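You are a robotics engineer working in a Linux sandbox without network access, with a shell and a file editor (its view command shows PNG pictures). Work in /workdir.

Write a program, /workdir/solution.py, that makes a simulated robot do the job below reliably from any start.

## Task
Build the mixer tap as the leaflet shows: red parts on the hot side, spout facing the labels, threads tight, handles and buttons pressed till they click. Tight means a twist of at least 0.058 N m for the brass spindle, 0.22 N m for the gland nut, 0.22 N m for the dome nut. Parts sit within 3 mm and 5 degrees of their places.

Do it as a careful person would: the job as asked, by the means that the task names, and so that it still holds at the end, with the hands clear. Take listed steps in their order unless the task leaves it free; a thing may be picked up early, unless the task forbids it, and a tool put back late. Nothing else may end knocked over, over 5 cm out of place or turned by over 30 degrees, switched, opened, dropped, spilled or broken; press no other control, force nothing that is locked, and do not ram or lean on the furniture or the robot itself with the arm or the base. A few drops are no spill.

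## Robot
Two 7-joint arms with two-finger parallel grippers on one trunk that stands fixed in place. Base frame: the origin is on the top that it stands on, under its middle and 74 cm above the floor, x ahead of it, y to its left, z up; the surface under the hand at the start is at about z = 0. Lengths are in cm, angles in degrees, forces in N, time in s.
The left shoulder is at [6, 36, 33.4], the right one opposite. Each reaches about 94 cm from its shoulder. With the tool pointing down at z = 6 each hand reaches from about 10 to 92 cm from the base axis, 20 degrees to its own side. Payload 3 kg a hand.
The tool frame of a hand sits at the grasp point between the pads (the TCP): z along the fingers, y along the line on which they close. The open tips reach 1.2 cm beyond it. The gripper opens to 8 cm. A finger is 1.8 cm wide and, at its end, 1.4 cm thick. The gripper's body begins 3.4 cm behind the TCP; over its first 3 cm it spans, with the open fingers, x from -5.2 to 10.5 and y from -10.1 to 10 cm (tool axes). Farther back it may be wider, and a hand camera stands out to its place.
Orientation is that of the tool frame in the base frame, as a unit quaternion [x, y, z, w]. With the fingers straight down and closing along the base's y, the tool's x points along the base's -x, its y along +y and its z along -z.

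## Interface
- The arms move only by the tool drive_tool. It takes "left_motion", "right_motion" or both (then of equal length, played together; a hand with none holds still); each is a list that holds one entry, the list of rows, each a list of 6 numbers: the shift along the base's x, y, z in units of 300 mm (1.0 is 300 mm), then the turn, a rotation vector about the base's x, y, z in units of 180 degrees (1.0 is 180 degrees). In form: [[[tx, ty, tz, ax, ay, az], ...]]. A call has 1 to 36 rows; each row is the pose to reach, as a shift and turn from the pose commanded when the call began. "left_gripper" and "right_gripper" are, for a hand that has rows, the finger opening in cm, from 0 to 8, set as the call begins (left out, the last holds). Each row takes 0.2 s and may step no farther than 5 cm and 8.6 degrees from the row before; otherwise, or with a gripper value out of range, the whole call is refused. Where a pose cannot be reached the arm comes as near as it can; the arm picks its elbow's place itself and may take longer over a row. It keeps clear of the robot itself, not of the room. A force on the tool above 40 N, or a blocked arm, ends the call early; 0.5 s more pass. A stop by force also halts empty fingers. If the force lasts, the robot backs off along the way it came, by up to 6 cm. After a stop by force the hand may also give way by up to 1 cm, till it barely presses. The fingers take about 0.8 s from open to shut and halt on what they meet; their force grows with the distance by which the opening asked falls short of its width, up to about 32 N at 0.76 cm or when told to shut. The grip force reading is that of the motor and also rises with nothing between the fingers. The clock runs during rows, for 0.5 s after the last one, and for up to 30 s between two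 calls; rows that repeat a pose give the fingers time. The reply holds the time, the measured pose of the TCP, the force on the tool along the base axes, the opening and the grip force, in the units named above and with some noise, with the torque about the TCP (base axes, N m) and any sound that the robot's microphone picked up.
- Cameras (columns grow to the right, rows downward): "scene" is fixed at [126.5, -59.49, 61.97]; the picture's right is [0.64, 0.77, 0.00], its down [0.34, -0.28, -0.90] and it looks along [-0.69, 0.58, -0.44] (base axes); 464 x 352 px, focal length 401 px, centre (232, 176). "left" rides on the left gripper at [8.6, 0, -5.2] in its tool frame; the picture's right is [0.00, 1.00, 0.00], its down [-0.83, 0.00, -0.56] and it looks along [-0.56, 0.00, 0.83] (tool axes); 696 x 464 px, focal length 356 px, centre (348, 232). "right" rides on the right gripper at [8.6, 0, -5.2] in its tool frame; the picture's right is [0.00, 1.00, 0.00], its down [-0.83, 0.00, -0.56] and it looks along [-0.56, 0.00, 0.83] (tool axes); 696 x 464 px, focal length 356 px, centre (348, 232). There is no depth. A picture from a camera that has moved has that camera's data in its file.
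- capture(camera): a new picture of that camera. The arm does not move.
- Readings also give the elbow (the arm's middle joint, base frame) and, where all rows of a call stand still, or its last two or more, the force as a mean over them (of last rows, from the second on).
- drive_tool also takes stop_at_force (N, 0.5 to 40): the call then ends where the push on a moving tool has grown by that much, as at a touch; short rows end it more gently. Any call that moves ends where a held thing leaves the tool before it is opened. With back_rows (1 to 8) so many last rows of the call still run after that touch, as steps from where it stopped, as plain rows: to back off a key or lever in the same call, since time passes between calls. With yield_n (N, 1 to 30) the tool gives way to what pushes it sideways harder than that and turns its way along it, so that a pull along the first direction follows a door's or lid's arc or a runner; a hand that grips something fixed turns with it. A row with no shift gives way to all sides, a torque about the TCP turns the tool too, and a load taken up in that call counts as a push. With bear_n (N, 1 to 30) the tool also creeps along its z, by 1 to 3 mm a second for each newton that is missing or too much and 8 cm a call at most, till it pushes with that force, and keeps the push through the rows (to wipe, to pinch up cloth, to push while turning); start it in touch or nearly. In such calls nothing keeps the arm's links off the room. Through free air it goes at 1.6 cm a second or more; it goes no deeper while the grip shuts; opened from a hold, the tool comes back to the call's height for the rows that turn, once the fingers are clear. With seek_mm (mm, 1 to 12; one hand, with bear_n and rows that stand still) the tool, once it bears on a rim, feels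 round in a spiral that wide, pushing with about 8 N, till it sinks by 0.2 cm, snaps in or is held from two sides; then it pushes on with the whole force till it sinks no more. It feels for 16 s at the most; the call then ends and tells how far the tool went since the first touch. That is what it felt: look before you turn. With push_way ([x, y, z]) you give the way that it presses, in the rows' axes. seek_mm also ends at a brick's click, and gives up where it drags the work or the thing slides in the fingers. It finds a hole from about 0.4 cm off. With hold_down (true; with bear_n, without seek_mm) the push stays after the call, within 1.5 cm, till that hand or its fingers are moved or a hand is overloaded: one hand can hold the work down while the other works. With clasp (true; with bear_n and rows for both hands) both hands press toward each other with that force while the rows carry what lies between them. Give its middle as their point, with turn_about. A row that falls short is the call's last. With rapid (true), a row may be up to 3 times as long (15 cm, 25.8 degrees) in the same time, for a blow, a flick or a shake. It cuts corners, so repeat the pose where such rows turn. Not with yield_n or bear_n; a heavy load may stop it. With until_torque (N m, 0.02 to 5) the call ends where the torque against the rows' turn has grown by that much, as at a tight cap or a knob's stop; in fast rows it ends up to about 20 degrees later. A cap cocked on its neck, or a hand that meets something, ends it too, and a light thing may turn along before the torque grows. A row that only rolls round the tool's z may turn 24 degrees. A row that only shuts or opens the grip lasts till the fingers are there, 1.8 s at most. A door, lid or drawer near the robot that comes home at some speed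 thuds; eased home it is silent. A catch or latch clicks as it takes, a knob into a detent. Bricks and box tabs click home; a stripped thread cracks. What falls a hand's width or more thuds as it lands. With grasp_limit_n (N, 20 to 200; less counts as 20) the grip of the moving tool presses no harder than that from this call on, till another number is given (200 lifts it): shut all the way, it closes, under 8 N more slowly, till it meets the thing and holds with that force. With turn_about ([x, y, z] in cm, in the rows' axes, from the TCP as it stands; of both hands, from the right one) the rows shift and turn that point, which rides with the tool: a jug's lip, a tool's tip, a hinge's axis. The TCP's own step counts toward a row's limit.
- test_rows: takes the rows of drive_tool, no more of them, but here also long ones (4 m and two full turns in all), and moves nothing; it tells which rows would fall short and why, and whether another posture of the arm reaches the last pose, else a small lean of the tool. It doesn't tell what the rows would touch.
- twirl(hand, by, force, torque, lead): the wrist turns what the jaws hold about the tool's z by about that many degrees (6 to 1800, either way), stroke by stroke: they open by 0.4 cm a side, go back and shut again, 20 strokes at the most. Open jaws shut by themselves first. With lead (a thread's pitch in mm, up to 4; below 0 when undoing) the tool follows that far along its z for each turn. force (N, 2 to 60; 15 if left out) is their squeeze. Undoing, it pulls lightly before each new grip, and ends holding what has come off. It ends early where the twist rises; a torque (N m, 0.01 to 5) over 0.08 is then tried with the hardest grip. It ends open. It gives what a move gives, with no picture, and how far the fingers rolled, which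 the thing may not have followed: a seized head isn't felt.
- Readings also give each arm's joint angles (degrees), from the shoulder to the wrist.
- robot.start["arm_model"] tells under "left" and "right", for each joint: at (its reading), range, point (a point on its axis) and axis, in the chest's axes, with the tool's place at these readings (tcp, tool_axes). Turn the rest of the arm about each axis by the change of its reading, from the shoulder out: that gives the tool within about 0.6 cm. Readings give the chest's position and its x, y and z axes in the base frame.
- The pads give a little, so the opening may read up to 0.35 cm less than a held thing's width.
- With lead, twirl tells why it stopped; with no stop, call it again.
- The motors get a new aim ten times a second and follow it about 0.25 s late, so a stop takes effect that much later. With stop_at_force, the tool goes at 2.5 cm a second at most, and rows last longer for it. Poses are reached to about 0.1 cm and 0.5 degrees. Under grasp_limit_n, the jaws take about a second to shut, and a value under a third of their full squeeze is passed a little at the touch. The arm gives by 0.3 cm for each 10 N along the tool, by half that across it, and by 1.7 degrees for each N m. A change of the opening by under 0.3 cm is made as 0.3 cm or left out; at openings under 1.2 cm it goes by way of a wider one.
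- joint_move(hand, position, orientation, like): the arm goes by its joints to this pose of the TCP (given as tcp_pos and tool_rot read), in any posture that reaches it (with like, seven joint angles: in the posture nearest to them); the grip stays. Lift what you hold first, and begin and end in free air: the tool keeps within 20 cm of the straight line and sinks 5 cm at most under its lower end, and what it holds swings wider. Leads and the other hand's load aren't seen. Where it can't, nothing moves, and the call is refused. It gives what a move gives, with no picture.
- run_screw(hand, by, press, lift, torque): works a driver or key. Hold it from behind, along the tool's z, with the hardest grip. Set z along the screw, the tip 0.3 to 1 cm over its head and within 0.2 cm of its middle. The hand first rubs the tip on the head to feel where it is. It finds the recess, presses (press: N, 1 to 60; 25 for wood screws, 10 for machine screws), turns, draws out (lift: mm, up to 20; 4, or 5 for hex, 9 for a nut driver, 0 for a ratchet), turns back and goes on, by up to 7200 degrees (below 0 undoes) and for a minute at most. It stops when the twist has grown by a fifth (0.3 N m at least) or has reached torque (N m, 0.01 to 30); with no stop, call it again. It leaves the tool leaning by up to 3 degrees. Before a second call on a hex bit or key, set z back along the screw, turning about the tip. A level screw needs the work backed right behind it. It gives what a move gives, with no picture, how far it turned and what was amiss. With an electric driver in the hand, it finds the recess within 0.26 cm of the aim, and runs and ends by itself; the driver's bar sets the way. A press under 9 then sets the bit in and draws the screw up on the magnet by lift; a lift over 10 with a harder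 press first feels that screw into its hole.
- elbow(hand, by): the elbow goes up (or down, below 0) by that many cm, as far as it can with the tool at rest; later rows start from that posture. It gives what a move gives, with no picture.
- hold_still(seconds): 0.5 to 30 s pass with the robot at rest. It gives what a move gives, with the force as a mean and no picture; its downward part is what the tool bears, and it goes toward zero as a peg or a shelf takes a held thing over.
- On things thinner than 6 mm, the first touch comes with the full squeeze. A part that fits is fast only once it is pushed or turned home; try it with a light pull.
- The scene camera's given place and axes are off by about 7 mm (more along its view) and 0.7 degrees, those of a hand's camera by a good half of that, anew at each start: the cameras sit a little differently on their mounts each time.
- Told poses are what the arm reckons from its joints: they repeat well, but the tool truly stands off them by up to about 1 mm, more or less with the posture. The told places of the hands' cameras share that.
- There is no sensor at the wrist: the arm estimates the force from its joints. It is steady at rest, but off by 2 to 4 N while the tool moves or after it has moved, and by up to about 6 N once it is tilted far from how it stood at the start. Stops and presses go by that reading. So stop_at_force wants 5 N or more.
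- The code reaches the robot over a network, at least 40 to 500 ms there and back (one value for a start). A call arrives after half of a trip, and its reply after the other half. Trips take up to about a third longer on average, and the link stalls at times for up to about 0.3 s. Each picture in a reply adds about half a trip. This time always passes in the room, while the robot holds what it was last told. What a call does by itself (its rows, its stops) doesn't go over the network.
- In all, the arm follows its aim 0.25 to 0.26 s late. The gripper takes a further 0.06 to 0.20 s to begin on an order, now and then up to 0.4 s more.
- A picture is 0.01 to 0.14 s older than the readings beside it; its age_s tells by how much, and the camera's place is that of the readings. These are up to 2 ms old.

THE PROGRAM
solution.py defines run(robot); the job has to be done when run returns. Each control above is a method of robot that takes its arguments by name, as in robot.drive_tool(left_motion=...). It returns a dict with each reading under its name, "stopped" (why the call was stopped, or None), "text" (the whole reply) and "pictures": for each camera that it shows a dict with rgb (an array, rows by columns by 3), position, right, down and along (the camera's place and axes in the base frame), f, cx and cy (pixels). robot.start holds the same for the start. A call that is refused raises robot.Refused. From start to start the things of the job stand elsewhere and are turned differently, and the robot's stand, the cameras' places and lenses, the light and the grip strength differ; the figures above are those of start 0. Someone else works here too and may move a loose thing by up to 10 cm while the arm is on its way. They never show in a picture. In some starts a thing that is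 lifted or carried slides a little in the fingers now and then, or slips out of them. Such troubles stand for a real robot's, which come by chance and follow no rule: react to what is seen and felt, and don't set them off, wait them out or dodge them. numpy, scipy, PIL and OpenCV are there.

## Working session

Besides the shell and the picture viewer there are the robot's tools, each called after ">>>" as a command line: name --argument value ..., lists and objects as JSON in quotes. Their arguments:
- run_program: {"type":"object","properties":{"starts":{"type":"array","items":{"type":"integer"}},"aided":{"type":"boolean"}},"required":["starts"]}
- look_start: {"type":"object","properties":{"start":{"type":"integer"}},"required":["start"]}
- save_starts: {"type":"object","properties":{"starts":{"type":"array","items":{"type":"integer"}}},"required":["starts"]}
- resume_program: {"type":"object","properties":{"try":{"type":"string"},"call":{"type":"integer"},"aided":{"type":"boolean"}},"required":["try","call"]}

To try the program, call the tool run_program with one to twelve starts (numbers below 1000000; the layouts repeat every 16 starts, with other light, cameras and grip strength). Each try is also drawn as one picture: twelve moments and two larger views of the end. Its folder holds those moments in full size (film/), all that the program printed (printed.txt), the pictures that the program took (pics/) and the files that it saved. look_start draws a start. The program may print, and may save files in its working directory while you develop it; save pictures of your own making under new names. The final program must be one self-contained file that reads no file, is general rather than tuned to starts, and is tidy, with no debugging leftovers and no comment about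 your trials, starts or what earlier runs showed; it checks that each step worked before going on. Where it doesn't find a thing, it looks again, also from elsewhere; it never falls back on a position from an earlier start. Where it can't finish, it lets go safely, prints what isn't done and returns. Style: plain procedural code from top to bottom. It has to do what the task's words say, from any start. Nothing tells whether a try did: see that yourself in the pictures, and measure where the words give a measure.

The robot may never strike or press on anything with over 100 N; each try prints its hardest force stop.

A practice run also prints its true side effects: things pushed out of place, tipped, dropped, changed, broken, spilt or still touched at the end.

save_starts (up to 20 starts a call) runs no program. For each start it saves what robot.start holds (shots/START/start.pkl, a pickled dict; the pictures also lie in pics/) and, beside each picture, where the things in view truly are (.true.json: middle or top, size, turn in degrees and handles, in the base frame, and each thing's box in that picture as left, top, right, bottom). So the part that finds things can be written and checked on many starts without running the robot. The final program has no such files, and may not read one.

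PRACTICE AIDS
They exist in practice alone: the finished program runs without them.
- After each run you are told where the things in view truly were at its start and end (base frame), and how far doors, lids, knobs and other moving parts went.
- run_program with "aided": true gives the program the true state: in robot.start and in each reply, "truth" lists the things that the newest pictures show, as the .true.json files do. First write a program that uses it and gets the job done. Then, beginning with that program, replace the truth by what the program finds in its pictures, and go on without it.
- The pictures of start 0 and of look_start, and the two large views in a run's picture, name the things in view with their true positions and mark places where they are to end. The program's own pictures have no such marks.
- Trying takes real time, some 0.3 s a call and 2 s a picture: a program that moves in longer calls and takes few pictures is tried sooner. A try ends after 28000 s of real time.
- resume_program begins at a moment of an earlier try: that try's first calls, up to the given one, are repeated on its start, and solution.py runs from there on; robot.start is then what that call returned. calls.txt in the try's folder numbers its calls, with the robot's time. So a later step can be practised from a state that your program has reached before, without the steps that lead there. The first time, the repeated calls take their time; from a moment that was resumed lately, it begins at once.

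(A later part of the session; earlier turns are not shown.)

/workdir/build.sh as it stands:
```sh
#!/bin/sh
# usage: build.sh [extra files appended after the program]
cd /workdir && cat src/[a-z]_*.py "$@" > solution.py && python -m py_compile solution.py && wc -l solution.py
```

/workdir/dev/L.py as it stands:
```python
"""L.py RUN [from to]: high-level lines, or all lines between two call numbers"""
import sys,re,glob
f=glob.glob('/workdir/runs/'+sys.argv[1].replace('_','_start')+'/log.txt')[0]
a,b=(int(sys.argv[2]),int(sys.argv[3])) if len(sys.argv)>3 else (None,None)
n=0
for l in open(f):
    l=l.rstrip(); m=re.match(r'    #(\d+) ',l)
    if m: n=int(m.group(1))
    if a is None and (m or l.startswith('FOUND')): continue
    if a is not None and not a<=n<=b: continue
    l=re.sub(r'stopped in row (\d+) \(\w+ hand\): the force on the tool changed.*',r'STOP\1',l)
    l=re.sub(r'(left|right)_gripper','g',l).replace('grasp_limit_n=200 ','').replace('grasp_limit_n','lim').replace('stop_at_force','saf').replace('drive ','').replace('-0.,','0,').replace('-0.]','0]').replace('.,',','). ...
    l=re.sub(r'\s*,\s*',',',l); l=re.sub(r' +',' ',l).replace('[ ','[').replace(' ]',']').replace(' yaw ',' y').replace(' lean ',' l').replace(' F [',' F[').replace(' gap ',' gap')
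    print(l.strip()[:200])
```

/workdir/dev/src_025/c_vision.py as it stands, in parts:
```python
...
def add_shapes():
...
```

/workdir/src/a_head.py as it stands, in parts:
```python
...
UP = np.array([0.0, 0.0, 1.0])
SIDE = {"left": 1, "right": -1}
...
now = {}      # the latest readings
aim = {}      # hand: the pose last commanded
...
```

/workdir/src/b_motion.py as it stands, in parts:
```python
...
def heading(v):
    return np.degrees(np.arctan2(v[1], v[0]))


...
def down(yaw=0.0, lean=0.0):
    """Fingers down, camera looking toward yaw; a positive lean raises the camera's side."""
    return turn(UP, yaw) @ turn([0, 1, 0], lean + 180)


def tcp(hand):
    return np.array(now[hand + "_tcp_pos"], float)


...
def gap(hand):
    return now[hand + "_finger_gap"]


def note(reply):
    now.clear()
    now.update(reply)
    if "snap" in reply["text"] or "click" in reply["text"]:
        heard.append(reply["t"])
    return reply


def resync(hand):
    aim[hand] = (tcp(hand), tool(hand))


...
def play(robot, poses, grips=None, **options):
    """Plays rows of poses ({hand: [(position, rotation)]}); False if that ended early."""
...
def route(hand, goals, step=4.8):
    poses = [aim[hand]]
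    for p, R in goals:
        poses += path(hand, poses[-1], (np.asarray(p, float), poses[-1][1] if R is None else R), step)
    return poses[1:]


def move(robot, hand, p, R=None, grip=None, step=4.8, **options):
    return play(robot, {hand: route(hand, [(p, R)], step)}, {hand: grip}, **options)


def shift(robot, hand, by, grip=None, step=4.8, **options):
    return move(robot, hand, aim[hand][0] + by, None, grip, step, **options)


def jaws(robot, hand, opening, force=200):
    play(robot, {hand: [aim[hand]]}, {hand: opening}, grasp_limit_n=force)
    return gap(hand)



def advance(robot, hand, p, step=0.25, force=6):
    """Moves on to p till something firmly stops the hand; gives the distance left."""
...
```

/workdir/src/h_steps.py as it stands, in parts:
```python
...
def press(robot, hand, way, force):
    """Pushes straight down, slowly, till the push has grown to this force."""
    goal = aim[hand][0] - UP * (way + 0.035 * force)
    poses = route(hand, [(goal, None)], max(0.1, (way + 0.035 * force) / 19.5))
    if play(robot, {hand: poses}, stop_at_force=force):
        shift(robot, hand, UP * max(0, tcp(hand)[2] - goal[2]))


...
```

View /workdir/start0/pics/000_scene.png

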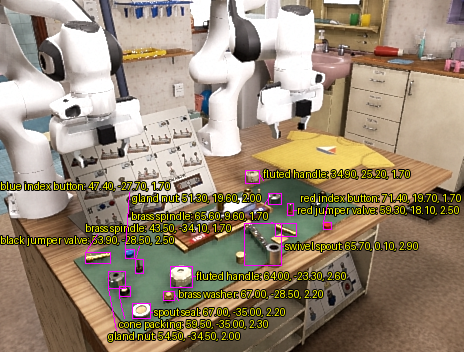

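```bash
cd /workdir; for r in runs/027_*; do echo == $r; grep -E '^(R|lost|off)' $r/log.txt; done; for r in 65 66 70 73 75 76 78 79; do echo == $r; python dev/L.py 026_$r 1 9999 | awk '/INHAND.*seal/{f=1} f{print} /DONE seal/{exit}' | grep -vE 'g=(3.7|4.9|2.5)' | cut -c1-150; done; ls dev
```

```text
== runs/027_start64
R m2 off [ 0.28, 0.14,-0.  ] touch 11.94 below 0.94 -> z 10.00 tilt 62 [-0.7, 0.3]
== runs/027_start65
off the stand [ 66.2,-35.3,  2.1]
== runs/027_start66
R m1 off [ 0.14, 0.28,-0.  ] touch 12.33 below 1.33 -> z 10.10 tilt 46 [-0.4, 0.2]
== runs/027_start70
R m1 off [ 0.07, 0.07,-0.  ] touch 11.90 below 0.90 -> z 10.10 tilt 46 [-0.4, 0.2]
== runs/027_start75
off the stand [ 67.7,-34.4,  2.1]
== runs/027_start76
R m0 off [-0.28, 0.  ,-0.  ] touch 12.33 below 1.23 -> z 10.10 tilt 38 [0.2,0.2]
== runs/027_start78
R m2 off [ 0.07, 0.07,-0.  ] touch 11.20 below 0.10 -> z 9.60 tilt 16 [-0.2, 0.2]
lost
== runs/027_start79
R m2 off [-0.28,-0.14,-0.  ] touch 12.36 below 1.36 -> z 10.10 tilt 58 [ 0.6,-0.3]
== 65
INHAND #335 0. [0.11,0.,1.28] [0,0,-1] seal [50.49,-0.9,11.99] tilt 0 hd 176 sc 0.93 T-m [0.01,0.0,0.06] tilt 0
#336 t962 r [50.57,-0.85,12.79] y45 l0 F[0,0,0] gap1.76
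#337 t964 r saf=6 [50.56,-0.84,12.05] y45 l0 F[0,0,1] gap1.76 STOP6
#338 t965 r saf=6 [50.57,-0.86,12.04] y45 l0 F[0,0,1] gap1.76 STOP2
#339 t966 r [50.59,-0.86,12.15] y45 l0 F[0,0,0] gap1.76
RELEASED
#342 t968 r [50.54,-0.93,13.5] y45 l0 F[-2,0,0] gap4.95
#345 t972 r saf=6 [50.5,-0.93,11.54] y45 l0 F[-1,2,2] gap2.44 STOP7
#346 t974 r saf=6 [50.51,-0.96,11.5] y45 l0 F[0,0,1] gap2.44 STOP3
FEEL seal right 4.12
#347 t977 r bear_n=9 [50.61,-0.87,11.22] y135 l0 F[0,2,7] gap2.43
#348 t978 r [50.45,-1.1,11.25] y135 l0 F[-1,0,1] gap2.44
#349 t980 r saf=28 [50.43,-1.07,11.15] y135 l0 F[1,-1,2] gap2.44 STOP6
#350 t984 r bear_n=9 [50.44,-1.06,10.47] y45 l0 F[-1,1,6] gap2.46
#351 t985 r [50.43,-1.06,10.52] y45 l0 F[0,1,0] gap2.44
#352 t989 r saf=28 [50.45,-0.95,7.42] y45 l0 F[2,2,3] gap2.44 STOP20
#353 t990 r [50.43,-1.04,9.43] y45 l0 F[1,0,-1] gap2.44
DONE seal post t990 #353 cpu 128
== 66
INHAND #340 0. [0.04,0.,1.2] [0,0,-1] seal [50.51,-6.04,11.84] tilt 0 hd 22 sc 0.93 T-m [0.09,0.14,0.11] tilt 1
#341 t1024 r [50.55,-5.95,12.6] y45 l0 F[0,3,1] gap1.80
#342 t1026 r saf=6 [50.58,-5.93,11.85] y45 l0 F[0,3,2] gap1.83 STOP6
#343 t1027 r saf=6 [50.59,-5.93,11.85] y45 l0 F[-1,2,2] gap1.83 STOP3
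#344 t1028 r [50.6,-5.91,11.95] y45 l0 F[0,3,1] gap1.83
RELEASED
#347 t1031 r [50.52,-5.98,13.33] y45 l0 F[0,3,0] gap4.92
#350 t1036 r saf=6 [50.38,-5.87,12.07] y45 l0 F[-1,4,2] gap2.55 STOP5
#351 t1037 r saf=6 [50.44,-5.88,11.96] y45 l0 F[-2,4,2] gap2.55 STOP2
#352 t1038 r saf=6 [50.38,-5.94,11.75] y45 l0 F[-1,3,1] gap2.52 STOP3
#353 t1039 r saf=6 [50.43,-5.96,11.52] y45 l0 F[-2,4,0] gap2.55 STOP3
FEEL seal right 4.20
#354 t1044 r bear_n=9 [50.48,-6.15,10.98] y135 l1 F[-8,-6,16] gap2.37
#355 t1045 r [50.54,-5.99,10.99] y135 l0 F[-2,0,2] gap2.52
#356 t1047 r saf=28 [50.6,-5.83,10.73] y134 l0 F[0,0,0] gap2.55 STOP6
#357 t1051 r bear_n=9 [50.83,-5.91,9.59] y45 l0 F[5,0,7] gap2.73
#358 t1052 r [50.64,-6.05,9.7] y45 l0 F[9,0,1] gap2.70
#359 t1056 r saf=28 [50.55,-6.1,7.39] y45 l0 F[-2,0,1] gap2.73 STOP20
#360 t1058 r [50.49,-6.04,9.32] y45 l0 F[-1,1,0] gap2.55
DONE seal post t1058 #360 cpu 95
== 70
INHAND #344 0. [0.02,-0.,1.27] [0,0,-1] seal [50.44,-6.01,11.91] tilt 0 hd 3 sc 0.97 T-m [0.06,0.01,0.04] tilt 0
#345 t1032 r [50.47,-6.01,12.71] y45 l0 F[-1,0,1] gap1.83
#346 t1034 r saf=6 [50.48,-6.02,12.02] y45 l0 F[-1,0,1] gap1.83 STOP5
#347 t1035 r saf=6 [50.51,-6.01,12.01] y45 l0 F[-2,0,1] gap1.83 STOP3
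#348 t1036 r [50.5,-6.02,12.08] y45 l0 F[-1,0,1] gap1.83
RELEASED
#351 t1039 r [50.56,-5.95,13.42] y45 l0 F[-1,-1,-1] gap4.93
#354 t1043 r saf=6 [50.51,-5.95,11.56] y45 l0 F[-2,0,0] gap2.52 STOP7
#355 t1044 r saf=6 [50.53,-5.94,11.54] y45 l0 F[-1,-1,0] gap2.52 STOP2
FEEL seal right 4.19
#356 t1048 r bear_n=9 [50.54,-5.77,11.4] y135 l1 F[-2,3,7] gap2.52
#357 t1049 r [50.48,-6.17,11.46] y135 l0 F[-1,0,0] gap2.52
#358 t1051 r saf=28 [50.44,-6.11,11.13] y135 l0 F[-2,0,5] gap2.55 STOP7
#359 t1055 r bear_n=9 [50.47,-6.17,10.42] y45 l0 F[-2,-2,7] gap2.55
#360 t1056 r [50.44,-6.08,10.6] y45 l0 F[-1,-2,0] gap2.52
#361 t1061 r saf=28 [50.51,-6.04,7.5] y45 l0 F[-3,-1,0] gap2.52 STOP20
#362 t1062 r [50.5,-6.06,9.36] y45 l0 F[-2,-2,0] gap2.52
DONE seal post t1062 #362 cpu 124
== 73
INHAND #297 0. [-0.02,0.,1.2] [0,0,-1] seal [50.43,-5.96,11.91] tilt 0 hd -157 sc 0.94 T-m [-0.03,-0.04,0.14] tilt 0
#298 t901 r [50.49,-5.94,12.73] y45 l0 F[0,2,2] gap1.88
#299 t903 r saf=6 [50.43,-5.96,11.89] y45 l0 F[-1,2,2] gap1.88 STOP6
#300 t904 r saf=6 [50.46,-5.98,11.88] y45 l0 F[-1,2,2] gap1.88 STOP2
#301 t905 r [50.47,-6.,11.99] y45 l0 F[-1,2,1] gap1.88
#303 t907 r g=4.89 [50.47,-6.,11.98] y45 l0 F[-1,2,1] gap4.88
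RELEASED
#304 t908 r [50.43,-6.03,13.42] y45 l0 F[0,2,0] gap4.88
#307 t912 r saf=6 [50.5,-5.99,11.4] y45 l0 F[-1,1,2] gap2.49 STOP8
#308 t913 r saf=6 [50.46,-6.04,11.35] y45 l0 F[-1,1,3] gap2.49 STOP2
FEEL seal right 3.98
#309 t917 r bear_n=9 [50.32,-5.87,11.18] y135 l0 F[-4,2,10] gap2.55
#310 t918 r [50.58,-6.11,11.35] y135 l0 F[0,3,2] gap2.49
#311 t919 r saf=28 [50.64,-6.11,11.16] y135 l0 F[0,1,3] gap2.51 STOP6
#312 t923 r bear_n=9 [50.77,-6.18,10.94] y45 l1 F[2,-2,9] gap2.53
#313 t924 r [50.72,-6.14,10.95] y45 l0 F[10,-2,-1] gap2.60
#314 t926 r saf=28 [50.82,-6.1,10.9] y45 l0 F[1,0,5] gap2.53 STOP7
#315 t930 r bear_n=9 [50.8,-5.84,10.92] y135 l0 F[0,5,10] gap2.58
#316 t930 r [50.5,-6.03,11.14] y135 l0 F[2,4,5] gap2.55
#317 t935 r saf=28 [50.5,-6.08,7.41] y135 l0 F[0,2,4] gap2.49 STOP20
#318 t936 r [50.43,-6.22,9.39] y135 l0 F[0,4,1] gap2.51
DONE seal post t936 #318 cpu 74
== 75
== 76
INHAND #419 0. [0.05,0.,1.37] [0,0,-1] seal [50.48,-6.0,11.86] tilt 0 hd -66 sc 0.90 T-m [0.02,0.0,0.09] tilt 0
#420 t1110 r [50.54,-5.98,12.74] y45 l0 F[2,-1,2] gap1.76
#421 t1112 r saf=6 [50.58,-5.98,12.02] y45 l0 F[1,-1,3] gap1.77 STOP6
#422 t1113 r saf=6 [50.58,-5.98,12.01] y45 l0 F[1,-1,2] gap1.77 STOP3
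#423 t1114 r [50.59,-6.,12.15] y45 l0 F[1,-1,1] gap1.77
#425 t1116 r g=4.87 [50.59,-5.99,12.15] y45 l0 F[1,-1,2] gap4.88
RELEASED
#426 t1117 r [50.55,-5.97,13.38] y45 l0 F[0,2,0] gap4.88
#429 t1121 r saf=6 [50.44,-5.96,12.] y45 l0 F[0,-1,1] gap2.47 STOP6
#430 t1122 r saf=6 [50.49,-5.93,11.57] y45 l0 F[1,0,1] gap2.46 STOP3
#431 t1123 r saf=6 [50.49,-5.93,11.56] y45 l0 F[1,1,1] gap2.47 STOP2
FEEL seal right 4.24
#432 t1127 r bear_n=9 [50.58,-5.88,11.11] y135 l0 F[4,2,4] gap2.54
#433 t1128 r [50.37,-6.11,11.39] y135 l0 F[3,3,0] gap2.50
#434 t1130 r saf=28 [50.42,-6.,11.17] y135 l1 F[2,-2,2] gap2.46 stopped in row 6 (right hand): the force on the tool passed its limit at 40 N (the rea
#435 t1134 r bear_n=9 [50.48,-5.98,10.56] y45 l0 F[2,0,7] gap2.46
#436 t1135 r [50.38,-6.07,10.64] y45 l0 F[2,2,0] gap2.47
#437 t1139 r saf=28 [50.48,-5.99,7.42] y45 l0 F[1,2,3] gap2.47 STOP20
#438 t1140 r [50.47,-5.99,9.37] y45 l0 F[0,-1,0] gap2.47
DONE seal post t1140 #438 cpu 106
== 78
INHAND #303 0. [0.04,-0.,1.2] [0,0,-1] seal [50.46,-5.99,12.03] tilt 0 hd -16 sc 1.00 T-m [0.04,-0.01,0.02] tilt 0
#304 t942 r [50.51,-5.95,12.79] y45 l0 F[-1,0,0] gap1.87
#305 t944 r saf=6 [50.53,-5.95,12.] y45 l0 F[-1,1,1] gap1.87 STOP6
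#306 t945 r saf=6 [50.54,-5.95,12.] y45 l0 F[-1,0,1] gap1.87 STOP3
#307 t946 r [50.53,-5.94,12.09] y45 l0 F[-1,0,0] gap1.87
#309 t948 r g=4.85 [50.53,-5.94,12.08] y45 l0 F[-1,0,0] gap4.85
RELEASED
#310 t949 r [50.56,-5.94,13.6] y45 l0 F[-1,0,0] gap4.85
#313 t953 r saf=6 [50.59,-5.99,11.42] y45 l0 F[-1,0,2] gap2.46 STOP8
#314 t954 r saf=6 [50.58,-5.98,11.39] y45 l0 F[-1,0,2] gap2.46 STOP2
FEEL seal right 3.99
#315 t958 r bear_n=9 [50.49,-5.9,10.81] y135 l0 F[-3,0,7] gap2.48
#316 t959 r [50.47,-5.96,10.87] y135 l1 F[-2,0,1] gap2.46
#317 t964 r saf=28 [50.51,-6.04,7.48] y135 l0 F[-1,1,1] gap2.46 STOP20
#318 t965 r [50.5,-6.01,9.36] y135 l0 F[-1,-1,1] gap2.46
DONE seal post t965 #318 cpu 76
== 79
INHAND #333 0. [-0.05,-0.,1.2] [0,0,-1] seal [50.39,-5.95,11.89] tilt 0 hd -124 sc 0.88 T-m [0.01,-0.05,0.06] tilt 0
#334 t1046 r [50.35,-5.99,12.69] y45 l0 F[-1,0,3] gap1.75
#335 t1049 r saf=6 [50.47,-5.96,11.95] y45 l0 F[1,1,3] gap1.79 STOP6
#336 t1050 r saf=6 [50.47,-5.96,11.95] y45 l0 F[1,0,4] gap1.79 STOP3
#337 t1051 r [50.42,-6.05,12.06] y45 l0 F[0,0,2] gap1.79
#339 t1054 r g=4.89 [50.43,-6.05,12.05] y45 l0 F[0,0,2] gap4.86
RELEASED
#340 t1055 r [50.43,-6.,13.51] y45 l0 F[-1,0,0] gap4.86
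#343 t1060 r saf=6 [50.46,-5.96,11.16] y45 l0 F[0,0,3] gap2.47 STOP8
#344 t1061 r saf=6 [50.52,-5.94,11.06] y45 l0 F[0,1,0] gap2.47 STOP2
FEEL seal right 3.70
#345 t1065 r bear_n=9 [50.56,-5.94,10.35] y135 l0 F[-2,2,8] gap2.47
#346 t1066 r [50.42,-6.01,10.45] y135 l1 F[0,0,2] gap2.47
#347 t1071 r saf=28 [50.52,-5.94,7.47] y135 l1 F[1,1,3] gap2.47 STOP20
#348 t1072 r [50.43,-6.01,9.44] y135 l1 F[0,0,2] gap2.47
DONE seal post t1072 #348 cpu 90
L.py
P.sh
S.py
S2.py
X.sh
ba.py
c1.py
c2.py
c3.py
c4.py
c5.py
data.py
drop.py
e1.py
e10.py
e11.py
e12.py
e2.py
e3.py
e4.py
e5.py
e6.py
e7.py
e7h.py
e8.py
e9.py
e9h.py
ed.py
head0.py
lib0.py
m1.py
m2.py
m3.py
m4.py
mont.py
motion.py
off.py
r1.py
show.py
src_020
src_022
src_023
src_025
t1.py
t10.py
t11.py
t12.py
t13.py
t14.py
t15.py
t16.py
t17.py
t2.py
t3.py
t4.py
t5.py
t6.py
t7.py
t8.py
t9.py
v1.py
v2.py
vis0.py
wb.py
wrap.py
x1.py
x2.py
x3.py
x4.pyTraceback (most recent call last):
  File "/workdir/dev/L.py", line 14, in <module>
    print(l.strip()[:200])
    ~~~~~^^^^^^^^^^^^^^^^^
BrokenPipeError: [Errno 32] Broken pipe
Traceback (most recent call last):
  File "/workdir/dev/L.py", line 14, in <module>
    print(l.strip()[:200])
    ~~~~~^^^^^^^^^^^^^^^^^
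BrokenPipeError: [Errno 32] Broken pipe
Exception ignored on flushing sys.stdout:
BrokenPipeError: [Errno 32] Broken pipe
```

```bash
cd /workdir; cat > dev/x5.py <<'EOF'


LOG = []
def say(*a):
    LOG.append(' '.join(x if isinstance(x, str) else np.array2string(np.asarray(x, float), precision=2, suppress_small=True, separator=',') for x in a))
def tru(robot, name, near):
    t = robot.capture(camera='right')['truth']; t = t['things'] if isinstance(t, dict) else t
    return min((q for q in t if name in q['name']), key=lambda q: np.linalg.norm(np.subtract(q['centre'], near)), default=dict(centre=[0, 0, 0], tilt=-1))
def run(robot):
    try: go(robot)
    finally: open('log.txt', 'w').write('\n'.join(LOG) + '\n')
def go(robot):
    add_shapes(); note(robot.start); h = 'right'
    for k in SIDE: resync(k)
    t = robot.start['truth']; t = t['things'] if isinstance(t, dict) else t
    b = next(q for q in t if 'seal' in q['name']); Y0 = b['centre'][1] + 34
    rng = np.random.default_rng(int(robot.start['pictures']['scene']['rgb'].sum()))
    others = [q for q in t if 'centre' in q and 'seal' not in q['name']]
    Q = max((np.array([x, Y0 + y, 0.]) for x in range(48, 64) for y in range(-33, -19)), key=lambda p: min(np.linalg.norm((p - q['centre'])[:2]) - 6 * ('spout' in q['name']) for q in others))
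    move(robot, 'left', [50, 40, 35])
    def over(p, grip=None, yaw=0, high=15):
        play(robot, {h: route(h, [(aim[h][0] * [1, 1, 0] + UP * high, None)] + [(p * [1, 1, 0] + UP * high, down(yaw))] * 2 + [(p + UP * 2, down(yaw))], 3.5)}, {h: grip})
    def seen():
        q = tru(robot, 'seal', tcp(h)); return np.subtract(q['centre'], tcp(h)), q['tilt'], np.array(q['centre'])
    def raise_(by, force):
        goal = aim[h][0] + UP * by; log = ''
        for _ in range(3):
            if move(robot, h, goal, step=0.4, stop_at_force=force): break
            log += 'L' if 'left the tool' in str(now['stopped']) else 'F'
        return log or '-'
    s = np.array([67, Y0 - 34, 1.95]); over(s + UP, 4.6)
    for k in range(3):
        advance(robot, h, s + UP * 0.7 + [*rng.normal(0, 0.07, 2), 0], step=0.5); jaws(robot, h, 0, 20)
        n = raise_(2.4, 18); d, tilt, c = seen()
        say('A %s gap %.2f below %.2f tilt %d' % (n, gap(h), -d[2], tilt), d[:2])
        if d[2] > -1.6: break
        jaws(robot, h, 4.6); s = c - UP * 0.25
    P = np.array([50.5, Y0, 0])
    while now['t'] < 520:
        over(P + UP * 11.2, None, 45)
        m = int(rng.integers(4)); off = np.append(rng.uniform(-0.25, 0.25, 2), 0)
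        d0 = seen()[0]
        if d0[2] > -1.7 and gap(h) > 1:
            q = P + off - d0 * [1, 1, 0]
            move(robot, h, q + UP * 12.7, step=1); advance(robot, h, q + UP * 11.0); z0 = tcp(h)[2]; d0, _, c0 = seen()
            zs = []
            if m == 0: shift(robot, h, UP * 0.1)
            else: press(robot, h, 0.3, (0, 14, 14, 24)[m]); zs.append(tcp(h)[2]); f = now[h + '_force'][2]; aim[h] = (aim[h][0], down(45))
            if m == 1: shift(robot, h, -UP * 0.4)
            if m >= 2:
                for w in (2.15, 2.5, 2.85):
                    shift(robot, h, -UP * 0.3, w, step=0.2); d, tilt, c = seen(); zs += [-d[2], tilt]
                shift(robot, h, -UP * 0.4, 3.2, step=0.2)
            jaws(robot, h, 3.7); jaws(robot, h, 4.9); d, tilt, c = seen()
            line = ['R m%d' % m, 'off', ((c0 - P) @ down(45))[:2], 'below %.2f' % -d0[2], zs, '-> z %.2f tilt %d' % (c[2], tilt), ((c - P) @ down(45))[:2]]
            if c[2] > 9:
                probe = rng.choice([1.8, 2.5])
                move(robot, h, P + UP * 13.5, down(45), step=2); jaws(robot, h, probe); advance(robot, h, P + UP * 10.9, step=0.4); z1 = tcp(h)[2]
                move(robot, h, P + UP * 13.5, step=2); jaws(robot, h, 4.9); d, tilt, c = seen()
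                line += ['| probe %.1f tcp %.2f -> z %.2f tilt %d' % (probe, z1, c[2], tilt), ((c - P) @ down(45))[:2]]
            say(*line)
            for k in range(4):
                if np.linalg.norm((c - P)[:2]) > 1.3 or c[2] < 8.5: say('fell', c); return
                yaw = 45 if tilt < 25 else (heading(c - P) + 90) % 180 - 90
                move(robot, h, c + UP * 3.5, down(yaw), 4.9); advance(robot, h, c * [1, 1, 0] + UP * (10.72 if tilt < 25 else 10.8), step=0.5)
                jaws(robot, h, 0, 20); n = raise_(3, 18); d, tilt, c = seen()
                if d[2] > -2 and gap(h) > 0.3: break
                jaws(robot, h, 4.9)
            else: say('stuck', c); return
            over(Q + UP * 3, None); advance(robot, h, Q + UP * 2.3, step=0.5); jaws(robot, h, 3.7); shift(robot, h, UP * 3, 4.9)
        else: say('lost'); over(Q + UP * 8, 4.9)
        d, tilt, c = seen()
        if tilt > 10 and tilt < 170 or abs(c[2] - 1.15) > 0.3: say('odd', c, tilt); return
        move(robot, h, c + UP * 3.5, down(0), 4.6); advance(robot, h, c * [1, 1, 0] + UP * 1.85, step=0.4); jaws(robot, h, 0, 20); raise_(2, 18)
EOF
./build.sh dev/x5.py
```

```text
1589 solution.py
```

>>> run_program --starts '[64,65,66,67,70,73,75,76,78,79]' --aided true

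```text
start 64: the program ran to its end; ended at 99 s after 51 calls; force stops 0; side effects: none; picture: runs/028_start64/film.png
truly, at the start (base frame, cm): red jumper valve middle [59.3, 18.1, 2.5], turned -21.0 degrees; brass washer middle [67.0, -28.5, 2.2], turned 90.0 degrees; cone packing middle [59.5, -35.0, 2.3], turned 90.0 degrees; black jumper valve middle [53.9, -28.5, 2.5], turned 155.0 degrees; brass washer middle [67.0, 26.5, 2.2], turned 90.0 degrees; cone packing middle [59.5, 33.0, 2.3], turned 90.0 degrees; spout seal middle [67.0, -35.0, 2.2], turned 90.0 degrees; swivel spout middle [65.7, 0.1, 2.9], turned -105.0 degrees; brass spindle middle [43.5, -34.1, 1.7], turned 168.0 degrees; gland nut middle [54.5, -34.5, 2.0], turned -150.0 degrees; fluted handle middle [64.0, -23.3, 2.6], turned 96.0 degrees; red index button middle [71.4, 19.7, 1.7], turned 177.0 degrees; brass spindle middle [65.6, 9.6, 1.7], turned 110.0 degrees; gland nut middle [51.3, 19.6, 2.0], turned 91.0 degrees; fluted handle middle [34.9, 25.2, 1.7], turned -141.0 degrees; blue index button middle [47.4, -27.7, 1.7], turned 146.0 degrees
truly, at the end (base frame, cm): red jumper valve middle [59.3, 18.1, 2.5], turned -21.0 degrees; brass washer middle [67.0, -28.5, 2.2], turned 90.0 degrees; cone packing middle [59.5, -35.0, 2.3], turned 90.0 degrees; black jumper valve middle [53.9, -28.5, 2.5], turned 155.0 degrees; brass washer middle [67.0, 26.5, 2.2], turned 90.0 degrees; cone packing middle [59.5, 33.0, 2.3], turned 90.0 degrees; spout seal middle [50.5, -1.2, 9.3], turned 152.0 degrees; swivel spout middle [65.7, 0.1, 2.9], turned -105.0 degrees; brass spindle middle [43.5, -34.2, 1.7], turned 168.0 degrees; gland nut middle [54.5, -34.5,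 2.0], turned -150.0 degrees; fluted handle middle [64.0, -23.3, 2.6], turned 96.0 degrees; red index button middle [71.4, 19.7, 1.7], turned 177.0 degrees; brass spindle middle [65.6, 9.6, 1.7], turned 110.0 degrees; gland nut middle [51.3, 19.6, 2.0], turned 91.0 degrees; fluted handle middle [34.9, 25.2, 1.7], turned -141.0 degrees; blue index button middle [47.4, -27.7, 1.7], turned 146.0 degrees

start 65: the program ran to its end; ended at 41 s after 32 calls; force stops 0; side effects: none; picture: runs/028_start65/film.png
truly, at the start (base frame, cm): red jumper valve middle [70.3, 5.9, 2.5], turned 110.0 degrees; brass washer middle [67.0, -28.5, 2.2], turned 90.0 degrees; cone packing middle [59.5, -35.0, 2.3], turned 90.0 degrees; black jumper valve middle [70.9, -25.2, 2.5], turned -85.0 degrees; brass washer middle [67.0, 26.5, 2.2], turned 90.0 degrees; cone packing middle [59.5, 33.0, 2.3], turned 90.0 degrees; spout seal middle [67.0, -35.0, 2.2], turned 90.0 degrees; swivel spout middle [69.1, -5.9, 2.9], turned 3.0 degrees; brass spindle middle [40.9, -35.7, 1.7], turned 24.0 degrees; gland nut middle [54.5, -30.4, 2.0], turned 84.0 degrees; fluted handle middle [47.2, -37.7, 2.6], turned -100.0 degrees; red index button middle [63.9, 13.4, 1.7], turned -96.0 degrees; brass spindle middle [42.6, 17.2, 1.7], turned -174.0 degrees; gland nut middle [48.8, 24.7, 2.0], turned 10.0 degrees; fluted handle middle [35.3, 29.0, 1.7], turned 38.0 degrees; blue index button middle [48.7, -28.4, 1.7], turned -151.0 degrees
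truly, at the end (base frame, cm): red jumper valve middle [70.3, 5.9, 2.5], turned 110.0 degrees; brass washer middle [67.0, -28.5, 2.2], turned 90.0 degrees; cone packing middle [59.5, -35.0, 2.3], turned 90.0 degrees; black jumper valve middle [70.9, -25.2, 2.5], turned -85.0 degrees; brass washer middle [67.0, 26.5, 2.2], turned 90.0 degrees; cone packing middle [59.5, 33.0, 2.3], turned 90.0 degrees; spout seal middle [58.6, -0.2, 1.2], turned 93.0 degrees; swivel spout middle [69.1, -5.9, 2.9], turned 3.0 degrees; brass spindle middle [40.9, -35.7, 1.7], turned 24.0 degrees; gland nut middle [54.5, -30.4, 2.0], turned 84.0 degrees; fluted handle middle [47.2, -37.7, 2.6], turned -100.0 degrees; red index button middle [63.9, 13.4, 1.7], turned -96.0 degrees; brass spindle middle [42.6, 17.2, 1.7], turned -174.0 degrees; gland nut middle [48.8, 24.7, 2.0], turned 10.0 degrees; fluted handle middle [35.3, 29.0, 1.7], turned 38.0 degrees; blue index button middle [48.7, -28.4, 1.7], turned -151.0 degrees

start 66: the program ran to its end; ended at 108 s after 77 calls; force stops 0; side effects: none; picture: runs/028_start66/film.png
truly, at the start (base frame, cm): red jumper valve middle [40.6, 15.4, 2.5], turned -17.0 degrees; brass washer middle [67.0, -33.5, 2.2], turned 90.0 degrees; cone packing middle [59.5, -40.0, 2.3], turned 90.0 degrees; black jumper valve middle [58.4, -35.6, 2.5], turned 86.0 degrees; brass washer middle [67.0, 21.5, 2.2], turned 90.0 degrees; cone packing middle [59.5, 28.0, 2.3], turned 90.0 degrees; spout seal middle [67.0, -40.0, 2.2], turned 90.0 degrees; swivel spout middle [60.7, -13.9, 2.9], turned -167.0 degrees; brass spindle middle [53.1, -38.1, 1.7], turned -156.0 degrees; gland nut middle [49.0, -29.3, 2.0], turned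 -33.0 degrees; fluted handle middle [42.3, -38.0, 2.6], turned -135.0 degrees; brass spindle middle [59.1, 7.6, 1.7], turned -113.0 degrees; gland nut middle [53.8, 12.9, 2.0], turned 98.0 degrees; fluted handle middle [42.0, 24.2, 2.6], turned 125.0 degrees; blue index button middle [56.6, -27.7, 1.7], turned -166.0 degrees; dome nut middle [50.0, 25.6, 1.9], turned 62.0 degrees
truly, at the end (base frame, cm): red jumper valve middle [40.6, 15.4, 2.5], turned -17.0 degrees; brass washer middle [67.0, -33.5, 2.2], turned 90.0 degrees; cone packing middle [59.5, -40.0, 2.3], turned 90.0 degrees; black jumper valve middle [58.4, -35.6, 2.5], turned 86.0 degrees; brass washer middle [67.0, 21.5, 2.2], turned 90.0 degrees; cone packing middle [59.5, 28.0, 2.3], turned 90.0 degrees; spout seal middle [57.1, -9.6, 2.2], turned 12.0 degrees; swivel spout middle [60.7, -13.9, 2.9], turned -167.0 degrees; brass spindle middle [53.1, -38.1, 1.7], turned -156.0 degrees; gland nut middle [49.0, -29.3, 2.0], turned -33.0 degrees; fluted handle middle [42.3, -38.0, 2.6], turned -135.0 degrees; brass spindle middle [59.1, 7.6, 1.7], turned -113.0 degrees; gland nut middle [53.8, 12.9, 2.0], turned 98.0 degrees; fluted handle middle [42.0, 24.2, 2.6], turned 125.0 degrees; blue index button middle [56.6, -27.7, 1.7], turned -166.0 degrees; dome nut middle [50.0, 25.6, 1.9], turned 62.0 degrees

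start 67: the program ran to its end; ended at 52 s after 34 calls; force stops 0; side effects: none; picture: runs/028_start67/film.png
truly, at the start (base frame, cm): red jumper valve middle [42.7, 17.4, 2.5], turned -104.0 degrees; brass washer middle [67.0, -33.5, 2.2], turned 90.0 degrees; cone packing middle [59.5, -40.0, 2.3], turned 90.0 degrees; black jumper valve middle [52.2, -32.8, 2.5], turned 167.0 degrees; brass washer middle [67.0, 21.5, 2.2], turned 90.0 degrees; cone packing middle [59.5, 28.0, 2.3], turned 90.0 degrees; spout seal middle [67.0, -40.0, 2.2], turned 90.0 degrees; swivel spout middle [68.4, -19.4, 2.5], turned 73.0 degrees; brass spindle middle [40.4, -33.7, 1.7], turned 26.0 degrees; gland nut middle [49.0, -28.0, 2.0], turned -2.0 degrees; fluted handle middle [53.6, -38.6, 2.6], turned -114.0 degrees; red index button middle [51.5, 21.0, 1.7], turned -92.0 degrees; brass spindle middle [49.8, 13.0, 1.7], turned 140.0 degrees; gland nut middle [64.9, 5.7, 2.0], turned 102.0 degrees; fluted handle middle [40.4, 1.9, 2.6], turned -46.0 degrees; blue index button middle [46.9, -35.3, 1.7], turned -134.0 degrees
truly, at the end (base frame, cm): brass washer middle [67.0, -33.5, 2.2], turned 90.0 degrees; cone packing middle [59.5, -40.0, 2.3], turned 90.0 degrees; black jumper valve middle [52.2, -32.8, 2.5], turned 167.0 degrees; brass washer middle [67.0, 21.5, 2.2], turned 90.0 degrees; cone packing middle [59.5, 28.0, 2.3], turned 90.0 degrees; swivel spout middle [68.4, -19.5, 2.5], turned 73.0 degrees; brass spindle middle [40.4, -33.7, 1.7], turned 26.0 degrees; gland nut middle [49.0, -28.4, 2.1], turned -3.0 degrees; fluted handle middle [53.6, -38.6, 2.6], turned -114.0 degrees; red index button middle [51.5, 21.0, 1.7],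 turned -92.0 degrees; brass spindle middle [49.9, 12.9, 1.7], turned 140.0 degrees; gland nut middle [64.9, 5.7, 2.0], turned 102.0 degrees; fluted handle middle [40.4, 1.9, 2.6], turned -46.0 degrees; blue index button middle [46.9, -35.3, 1.7], turned -134.0 degrees; dome nut middle [69.5, 32.7, 1.7], turned 133.0 degrees; mixer body middle [52.8, -12.4, 7.4], turned 78.0 degrees

start 70: the program ran to its end; ended at 130 s after 91 calls; force stops 0; side effects: none; picture: runs/028_start70/film.png
truly, at the start (base frame, cm): red jumper valve middle [52.0, 13.1, 2.5], turned 168.0 degrees; brass washer middle [67.0, -33.5, 2.2], turned 90.0 degrees; cone packing middle [59.5, -40.0, 2.3], turned 90.0 degrees; black jumper valve middle [67.0, -27.0, 2.5], turned 90.0 degrees; brass washer middle [67.0, 21.5, 2.2], turned 90.0 degrees; cone packing middle [59.5, 28.0, 2.3], turned 90.0 degrees; spout seal middle [67.0, -40.0, 2.2], turned 90.0 degrees; swivel spout middle [72.0, -11.1, 2.5], turned 29.0 degrees; brass spindle middle [47.8, -28.2, 1.7], turned 64.0 degrees; gland nut middle [61.5, -33.0, 2.0], turned 76.0 degrees; fluted handle middle [48.6, -37.1, 2.6], turned -80.0 degrees; brass spindle middle [71.8, 18.0, 1.4], turned 110.0 degrees; gland nut middle [50.6, 20.8, 2.0], turned 97.0 degrees; fluted handle middle [46.3, 28.2, 2.6], turned 5.0 degrees; blue index button middle [47.2, -43.0, 1.7], turned 130.0 degrees; dome nut middle [72.3, 9.3, 1.6], turned 125.0 degrees
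truly, at the end (base frame, cm): red jumper valve middle [52.0, 13.1, 2.5], turned 168.0 degrees; brass washer middle [67.0, -33.5, 2.2], turned 90.0 degrees; cone packing middle [59.5, -40.0, 2.3], turned 90.0 degrees; black jumper valve middle [67.0, -27.0, 2.5], turned 90.0 degrees; brass washer middle [67.0, 21.5, 2.2], turned 90.0 degrees; cone packing middle [59.5, 28.0, 2.3], turned 90.0 degrees; spout seal middle [56.4, -9.3, 2.5], turned -116.0 degrees; swivel spout middle [72.0, -11.0, 2.5], turned 29.0 degrees; brass spindle middle [47.8, -28.2, 1.7], turned 64.0 degrees; gland nut middle [61.5, -33.0, 2.0], turned 76.0 degrees; fluted handle middle [48.6, -37.1, 2.6], turned -80.0 degrees; brass spindle middle [71.8, 18.0, 1.4], turned 109.0 degrees; gland nut middle [50.6, 20.8, 2.0], turned 97.0 degrees; fluted handle middle [46.3, 28.2, 2.6], turned 5.0 degrees; blue index button middle [47.2, -43.0, 1.7], turned 130.0 degrees; dome nut middle [72.3, 9.3, 1.6], turned 124.0 degrees

start 73: the program ran to its end; ended at 48 s after 37 calls; force stops 0; side effects: none; picture: runs/028_start73/film.png
truly, at the start (base frame, cm): red jumper valve middle [52.9, 12.2, 2.5], turned -30.0 degrees; brass washer middle [67.0, -33.5, 2.2], turned 90.0 degrees; cone packing middle [59.5, -40.0, 2.3], turned 90.0 degrees; black jumper valve middle [60.3, -34.4, 2.5], turned -121.0 degrees; brass washer middle [67.0, 21.5, 2.2], turned 90.0 degrees; cone packing middle [59.5, 28.0, 2.3], turned 90.0 degrees; spout seal middle [67.0, -40.0, 2.2], turned 90.0 degrees; swivel spout middle [69.0, -12.2, 2.4], turned -132.0 degrees; brass spindle middle [47.8, -42.4, 1.7], turned -145.0 degrees; gland nut middle [40.6, -33.6, 2.0], turned -135.0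 degrees; fluted handle middle [48.1, -30.0, 2.6], turned 68.0 degrees; red index button middle [58.4, 8.4, 1.7], turned -101.0 degrees; brass spindle middle [45.2, 20.9, 1.7], turned 41.0 degrees; gland nut middle [69.3, 4.4, 2.0], turned -104.0 degrees; fluted handle middle [41.1, 30.7, 2.6], turned -35.0 degrees; blue index button middle [55.9, -35.3, 1.7], turned 91.0 degrees
truly, at the end (base frame, cm): red jumper valve middle [52.9, 12.2, 2.5], turned -30.0 degrees; brass washer middle [67.0, -33.5, 2.2], turned 90.0 degrees; cone packing middle [59.5, -40.0, 2.3], turned 90.0 degrees; black jumper valve middle [60.3, -34.4, 2.5], turned -121.0 degrees; brass washer middle [67.0, 21.5, 2.2], turned 90.0 degrees; cone packing middle [59.5, 28.0, 2.3], turned 90.0 degrees; spout seal middle [36.7, -20.6, 0.3], turned 115.0 degrees; swivel spout middle [69.0, -12.2, 2.4], turned -131.0 degrees; brass spindle middle [47.8, -42.4, 1.7], turned -145.0 degrees; gland nut middle [40.6, -33.6, 2.0], turned -135.0 degrees; fluted handle middle [48.1, -30.0, 2.6], turned 68.0 degrees; red index button middle [58.4, 8.4, 1.7], turned -101.0 degrees; brass spindle middle [45.2, 20.9, 1.7], turned 41.0 degrees; gland nut middle [69.3, 4.4, 2.0], turned -104.0 degrees; fluted handle middle [41.1, 30.7, 2.6], turned -35.0 degrees; blue index button middle [55.9, -35.3, 1.7], turned 91.0 degrees

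start 75: the program ran to its end; ended at 65 s after 51 calls; force stops 0; side effects: none; picture: runs/028_start75/film.png
truly, at the start (base frame, cm): red jumper valve middle [60.0, 10.8, 2.5], turned -55.0 degrees; brass washer middle [67.0, -28.5, 2.2], turned 90.0 degrees; cone packing middle [59.5, -35.0, 2.3], turned 90.0 degrees; black jumper valve middle [42.9, -36.1, 2.5], turned -104.0 degrees; brass washer middle [67.0, 26.5, 2.2], turned 90.0 degrees; cone packing middle [59.5, 33.0, 2.3], turned 90.0 degrees; spout seal middle [67.0, -35.0, 2.2], turned 90.0 degrees; swivel spout middle [65.8, -12.0, 2.5], turned 93.0 degrees; brass spindle middle [48.8, -25.7, 1.7], turned -117.0 degrees; gland nut middle [50.4, -33.9, 2.0], turned 8.0 degrees; fluted handle middle [41.3, -23.7, 2.6], turned -70.0 degrees; red index button middle [63.9, 15.7, 1.7], turned -101.0 degrees; gland nut middle [54.0, 21.7, 2.0], turned -138.0 degrees; fluted handle middle [49.2, 35.7, 2.6], turned 176.0 degrees; blue index button middle [56.8, -29.7, 1.7], turned -160.0 degrees; dome nut middle [64.8, 35.0, 1.9], turned -169.0 degrees
truly, at the end (base frame, cm): red jumper valve middle [60.0, 10.8, 2.5], turned -55.0 degrees; brass washer middle [67.0, -28.5, 2.2], turned 90.0 degrees; cone packing middle [59.5, -35.0, 2.3], turned 90.0 degrees; black jumper valve middle [42.9, -36.1, 2.5], turned -104.0 degrees; brass washer middle [67.0, 26.5, 2.2], turned 90.0 degrees; cone packing middle [59.5, 33.0, 2.3], turned 90.0 degrees; spout seal middle [50.5, -0.8, 9.5], turned 89.0 degrees; swivel spout middle [65.8, -12.0, 2.5], turned 93.0 degrees; brass spindle middle [48.8, -25.7, 1.7], turned -117.0 degrees; gland nut middle [50.4, -33.9, 2.0], turned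 8.0 degrees; fluted handle middle [41.3, -23.7, 2.6], turned -70.0 degrees; red index button middle [63.9, 15.7, 1.7], turned -101.0 degrees; brass spindle middle [41.9, 5.0, 1.7], turned 110.0 degrees; gland nut middle [54.0, 21.7, 2.0], turned -138.0 degrees; fluted handle middle [49.2, 35.7, 2.6], turned 176.0 degrees; blue index button middle [56.8, -29.7, 1.7], turned -160.0 degrees

start 76: the program ran to its end; ended at 53 s after 34 calls; force stops 0; side effects: none; picture: runs/028_start76/film.png
truly, at the start (base frame, cm): red jumper valve middle [66.1, 9.1, 2.5], turned 64.0 degrees; brass washer middle [67.0, -33.5, 2.2], turned 90.0 degrees; cone packing middle [59.5, -40.0, 2.3], turned 90.0 degrees; black jumper valve middle [63.2, -31.9, 2.5], turned 108.0 degrees; brass washer middle [67.0, 21.5, 2.2], turned 90.0 degrees; cone packing middle [59.5, 28.0, 2.3], turned 90.0 degrees; spout seal middle [67.0, -40.0, 2.2], turned 90.0 degrees; swivel spout middle [66.6, -6.0, 2.9], turned -130.0 degrees; brass spindle middle [62.9, -43.1, 1.7], turned -90.0 degrees; gland nut middle [65.6, -26.1, 2.0], turned 72.0 degrees; fluted handle middle [48.3, -26.7, 2.6], turned -13.0 degrees; brass spindle middle [40.9, 13.0, 1.7], turned -54.0 degrees; gland nut middle [66.0, 15.9, 2.0], turned 175.0 degrees; fluted handle middle [38.8, 31.8, 2.2], turned -87.0 degrees; blue index button middle [48.2, -42.6, 1.7], turned 114.0 degrees; dome nut middle [72.4, 28.0, 1.6], turned 1.0 degrees
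truly, at the end (base frame, cm): red jumper valve middle [66.1, 9.1, 2.5], turned 64.0 degrees; brass washer middle [67.0, -33.5, 2.2], turned 90.0 degrees; cone packing middle [59.5, -40.0, 2.3], turned 90.0 degrees; black jumper valve middle [63.2, -31.9, 2.5], turned 108.0 degrees; brass washer middle [67.0, 21.5, 2.2], turned 90.0 degrees; cone packing middle [59.5, 28.0, 2.3], turned 90.0 degrees; spout seal middle [50.2, -6.1, 10.5], turned 118.0 degrees; swivel spout middle [66.6, -6.0, 2.9], turned -130.0 degrees; brass spindle middle [62.9, -43.1, 1.7], turned -90.0 degrees; gland nut middle [65.6, -26.1, 2.0], turned 72.0 degrees; fluted handle middle [48.3, -26.7, 2.6], turned -13.0 degrees; brass spindle middle [40.9, 12.9, 1.7], turned -54.0 degrees; gland nut middle [66.0, 15.9, 2.0], turned 175.0 degrees; fluted handle middle [38.8, 31.8, 2.2], turned -87.0 degrees; blue index button middle [48.2, -42.6, 1.7], turned 114.0 degrees; dome nut middle [72.4, 28.0, 1.6], turned 1.0 degrees

start 78: the program ran to its end; ended at 87 s after 58 calls; force stops 0; side effects: none; picture: runs/028_start78/film.png
truly, at the start (base frame, cm): red jumper valve middle [48.4, 13.9, 2.5], turned 0.0 degrees; brass washer middle [67.0, -33.5, 2.2], turned 90.0 degrees; cone packing middle [59.5, -40.0, 2.3], turned 90.0 degrees; black jumper valve middle [63.4, -35.3, 2.5], turned -170.0 degrees; brass washer middle [67.0, 21.5, 2.2], turned 90.0 degrees; cone packing middle [59.5, 28.0, 2.3], turned 90.0 degrees; spout seal middle [67.0, -40.0, 2.2], turned 90.0 degrees; swivel spout middle [66.3, -4.9, 2.9], turned -79.0 degrees; brass spindle middle [44.1, -42.1, 1.7], turned -12.0 degrees; gland nut middle [40.7, -28.8, 2.0], turned -152.0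 degrees; fluted handle middle [54.2, -27.2, 2.6], turned -143.0 degrees; red index button middle [69.8, 13.9, 1.7], turned 84.0 degrees; gland nut middle [46.0, 21.9, 2.0], turned -2.0 degrees; fluted handle middle [34.9, 21.6, 1.7], turned -121.0 degrees; blue index button middle [56.8, -34.4, 1.7], turned -122.0 degrees; dome nut middle [65.1, 29.0, 1.9], turned 63.0 degrees
truly, at the end (base frame, cm): red jumper valve middle [48.4, 13.9, 2.5], turned 0.0 degrees; brass washer middle [67.0, -33.5, 2.2], turned 90.0 degrees; cone packing middle [59.5, -40.0, 2.3], turned 90.0 degrees; black jumper valve middle [63.4, -35.3, 2.5], turned -170.0 degrees; brass washer middle [67.0, 21.5, 2.2], turned 90.0 degrees; cone packing middle [59.5, 28.0, 2.3], turned 90.0 degrees; spout seal middle [50.7, -6.2, 9.3], turned 145.0 degrees; swivel spout middle [66.3, -4.9, 2.9], turned -79.0 degrees; brass spindle middle [44.1, -42.1, 1.7], turned -12.0 degrees; gland nut middle [40.7, -28.8, 2.0], turned -152.0 degrees; fluted handle middle [54.2, -27.2, 2.6], turned -143.0 degrees; red index button middle [69.8, 13.9, 1.7], turned 84.0 degrees; gland nut middle [46.0, 21.9, 2.0], turned -2.0 degrees; fluted handle middle [34.9, 21.6, 1.7], turned -121.0 degrees; blue index button middle [56.8, -34.4, 1.7], turned -122.0 degrees; dome nut middle [65.1, 29.0, 1.9], turned 63.0 degrees

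start 79: the program ran to its end; ended at 67 s after 52 calls; force stops 0; side effects: none; picture: runs/028_start79/film.png
truly, at the start (base frame, cm): brass washer middle [67.0, -33.5, 2.2], turned 90.0 degrees; cone packing middle [59.5, -40.0, 2.3], turned 90.0 degrees; black jumper valve middle [54.8, -27.8, 2.5], turned 37.0 degrees; brass washer middle [67.0, 21.5, 2.2], turned 90.0 degrees; cone packing middle [59.5, 28.0, 2.3], turned 90.0 degrees; spout seal middle [67.0, -40.0, 2.2], turned 90.0 degrees; swivel spout middle [69.8, -7.0, 3.1], turned -160.0 degrees; brass spindle middle [53.5, -34.3, 1.7], turned -143.0 degrees; gland nut middle [44.4, -31.5, 2.0], turned -3.0 degrees; fluted handle middle [43.3, -38.5, 2.6], turned -44.0 degrees; red index button middle [52.4, 18.9, 1.7], turned 8.0 degrees; brass spindle middle [45.9, 17.9, 1.7], turned -77.0 degrees; gland nut middle [62.8, 6.7, 2.0], turned -130.0 degrees; fluted handle middle [45.2, 28.9, 2.6], turned -23.0 degrees; blue index button middle [54.3, -40.3, 1.7], turned 90.0 degrees; dome nut middle [54.5, 30.3, 1.9], turned -112.0 degrees
truly, at the end (base frame, cm): brass washer middle [67.0, -33.5, 2.2], turned 90.0 degrees; cone packing middle [59.5, -40.0, 2.3], turned 90.0 degrees; black jumper valve middle [54.8, -27.8, 2.5], turned 37.0 degrees; brass washer middle [67.0, 21.5, 2.2], turned 90.0 degrees; cone packing middle [59.5, 28.0, 2.3], turned 90.0 degrees; spout seal middle [46.9, -3.8, 4.1], turned 18.0 degrees; swivel spout middle [69.8, -7.0, 3.1], turned -160.0 degrees; brass spindle middle [53.5, -34.3, 1.7], turned -143.0 degrees; gland nut middle [44.4, -31.5, 2.0], turned -3.0 degrees; fluted handle middle [43.3, -38.5, 2.6], turned -44.0 degrees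; red index button middle [52.4, 18.9, 1.7], turned 8.0 degrees; brass spindle middle [46.0, 17.9, 1.7], turned -77.0 degrees; gland nut middle [62.8, 6.7, 2.0], turned -130.0 degrees; fluted handle middle [45.2, 28.9, 2.6], turned -23.0 degrees; blue index button middle [54.3, -40.3, 1.7], turned 90.0 degrees; dome nut middle [54.5, 30.3, 1.9], turned -112.0 degrees
```

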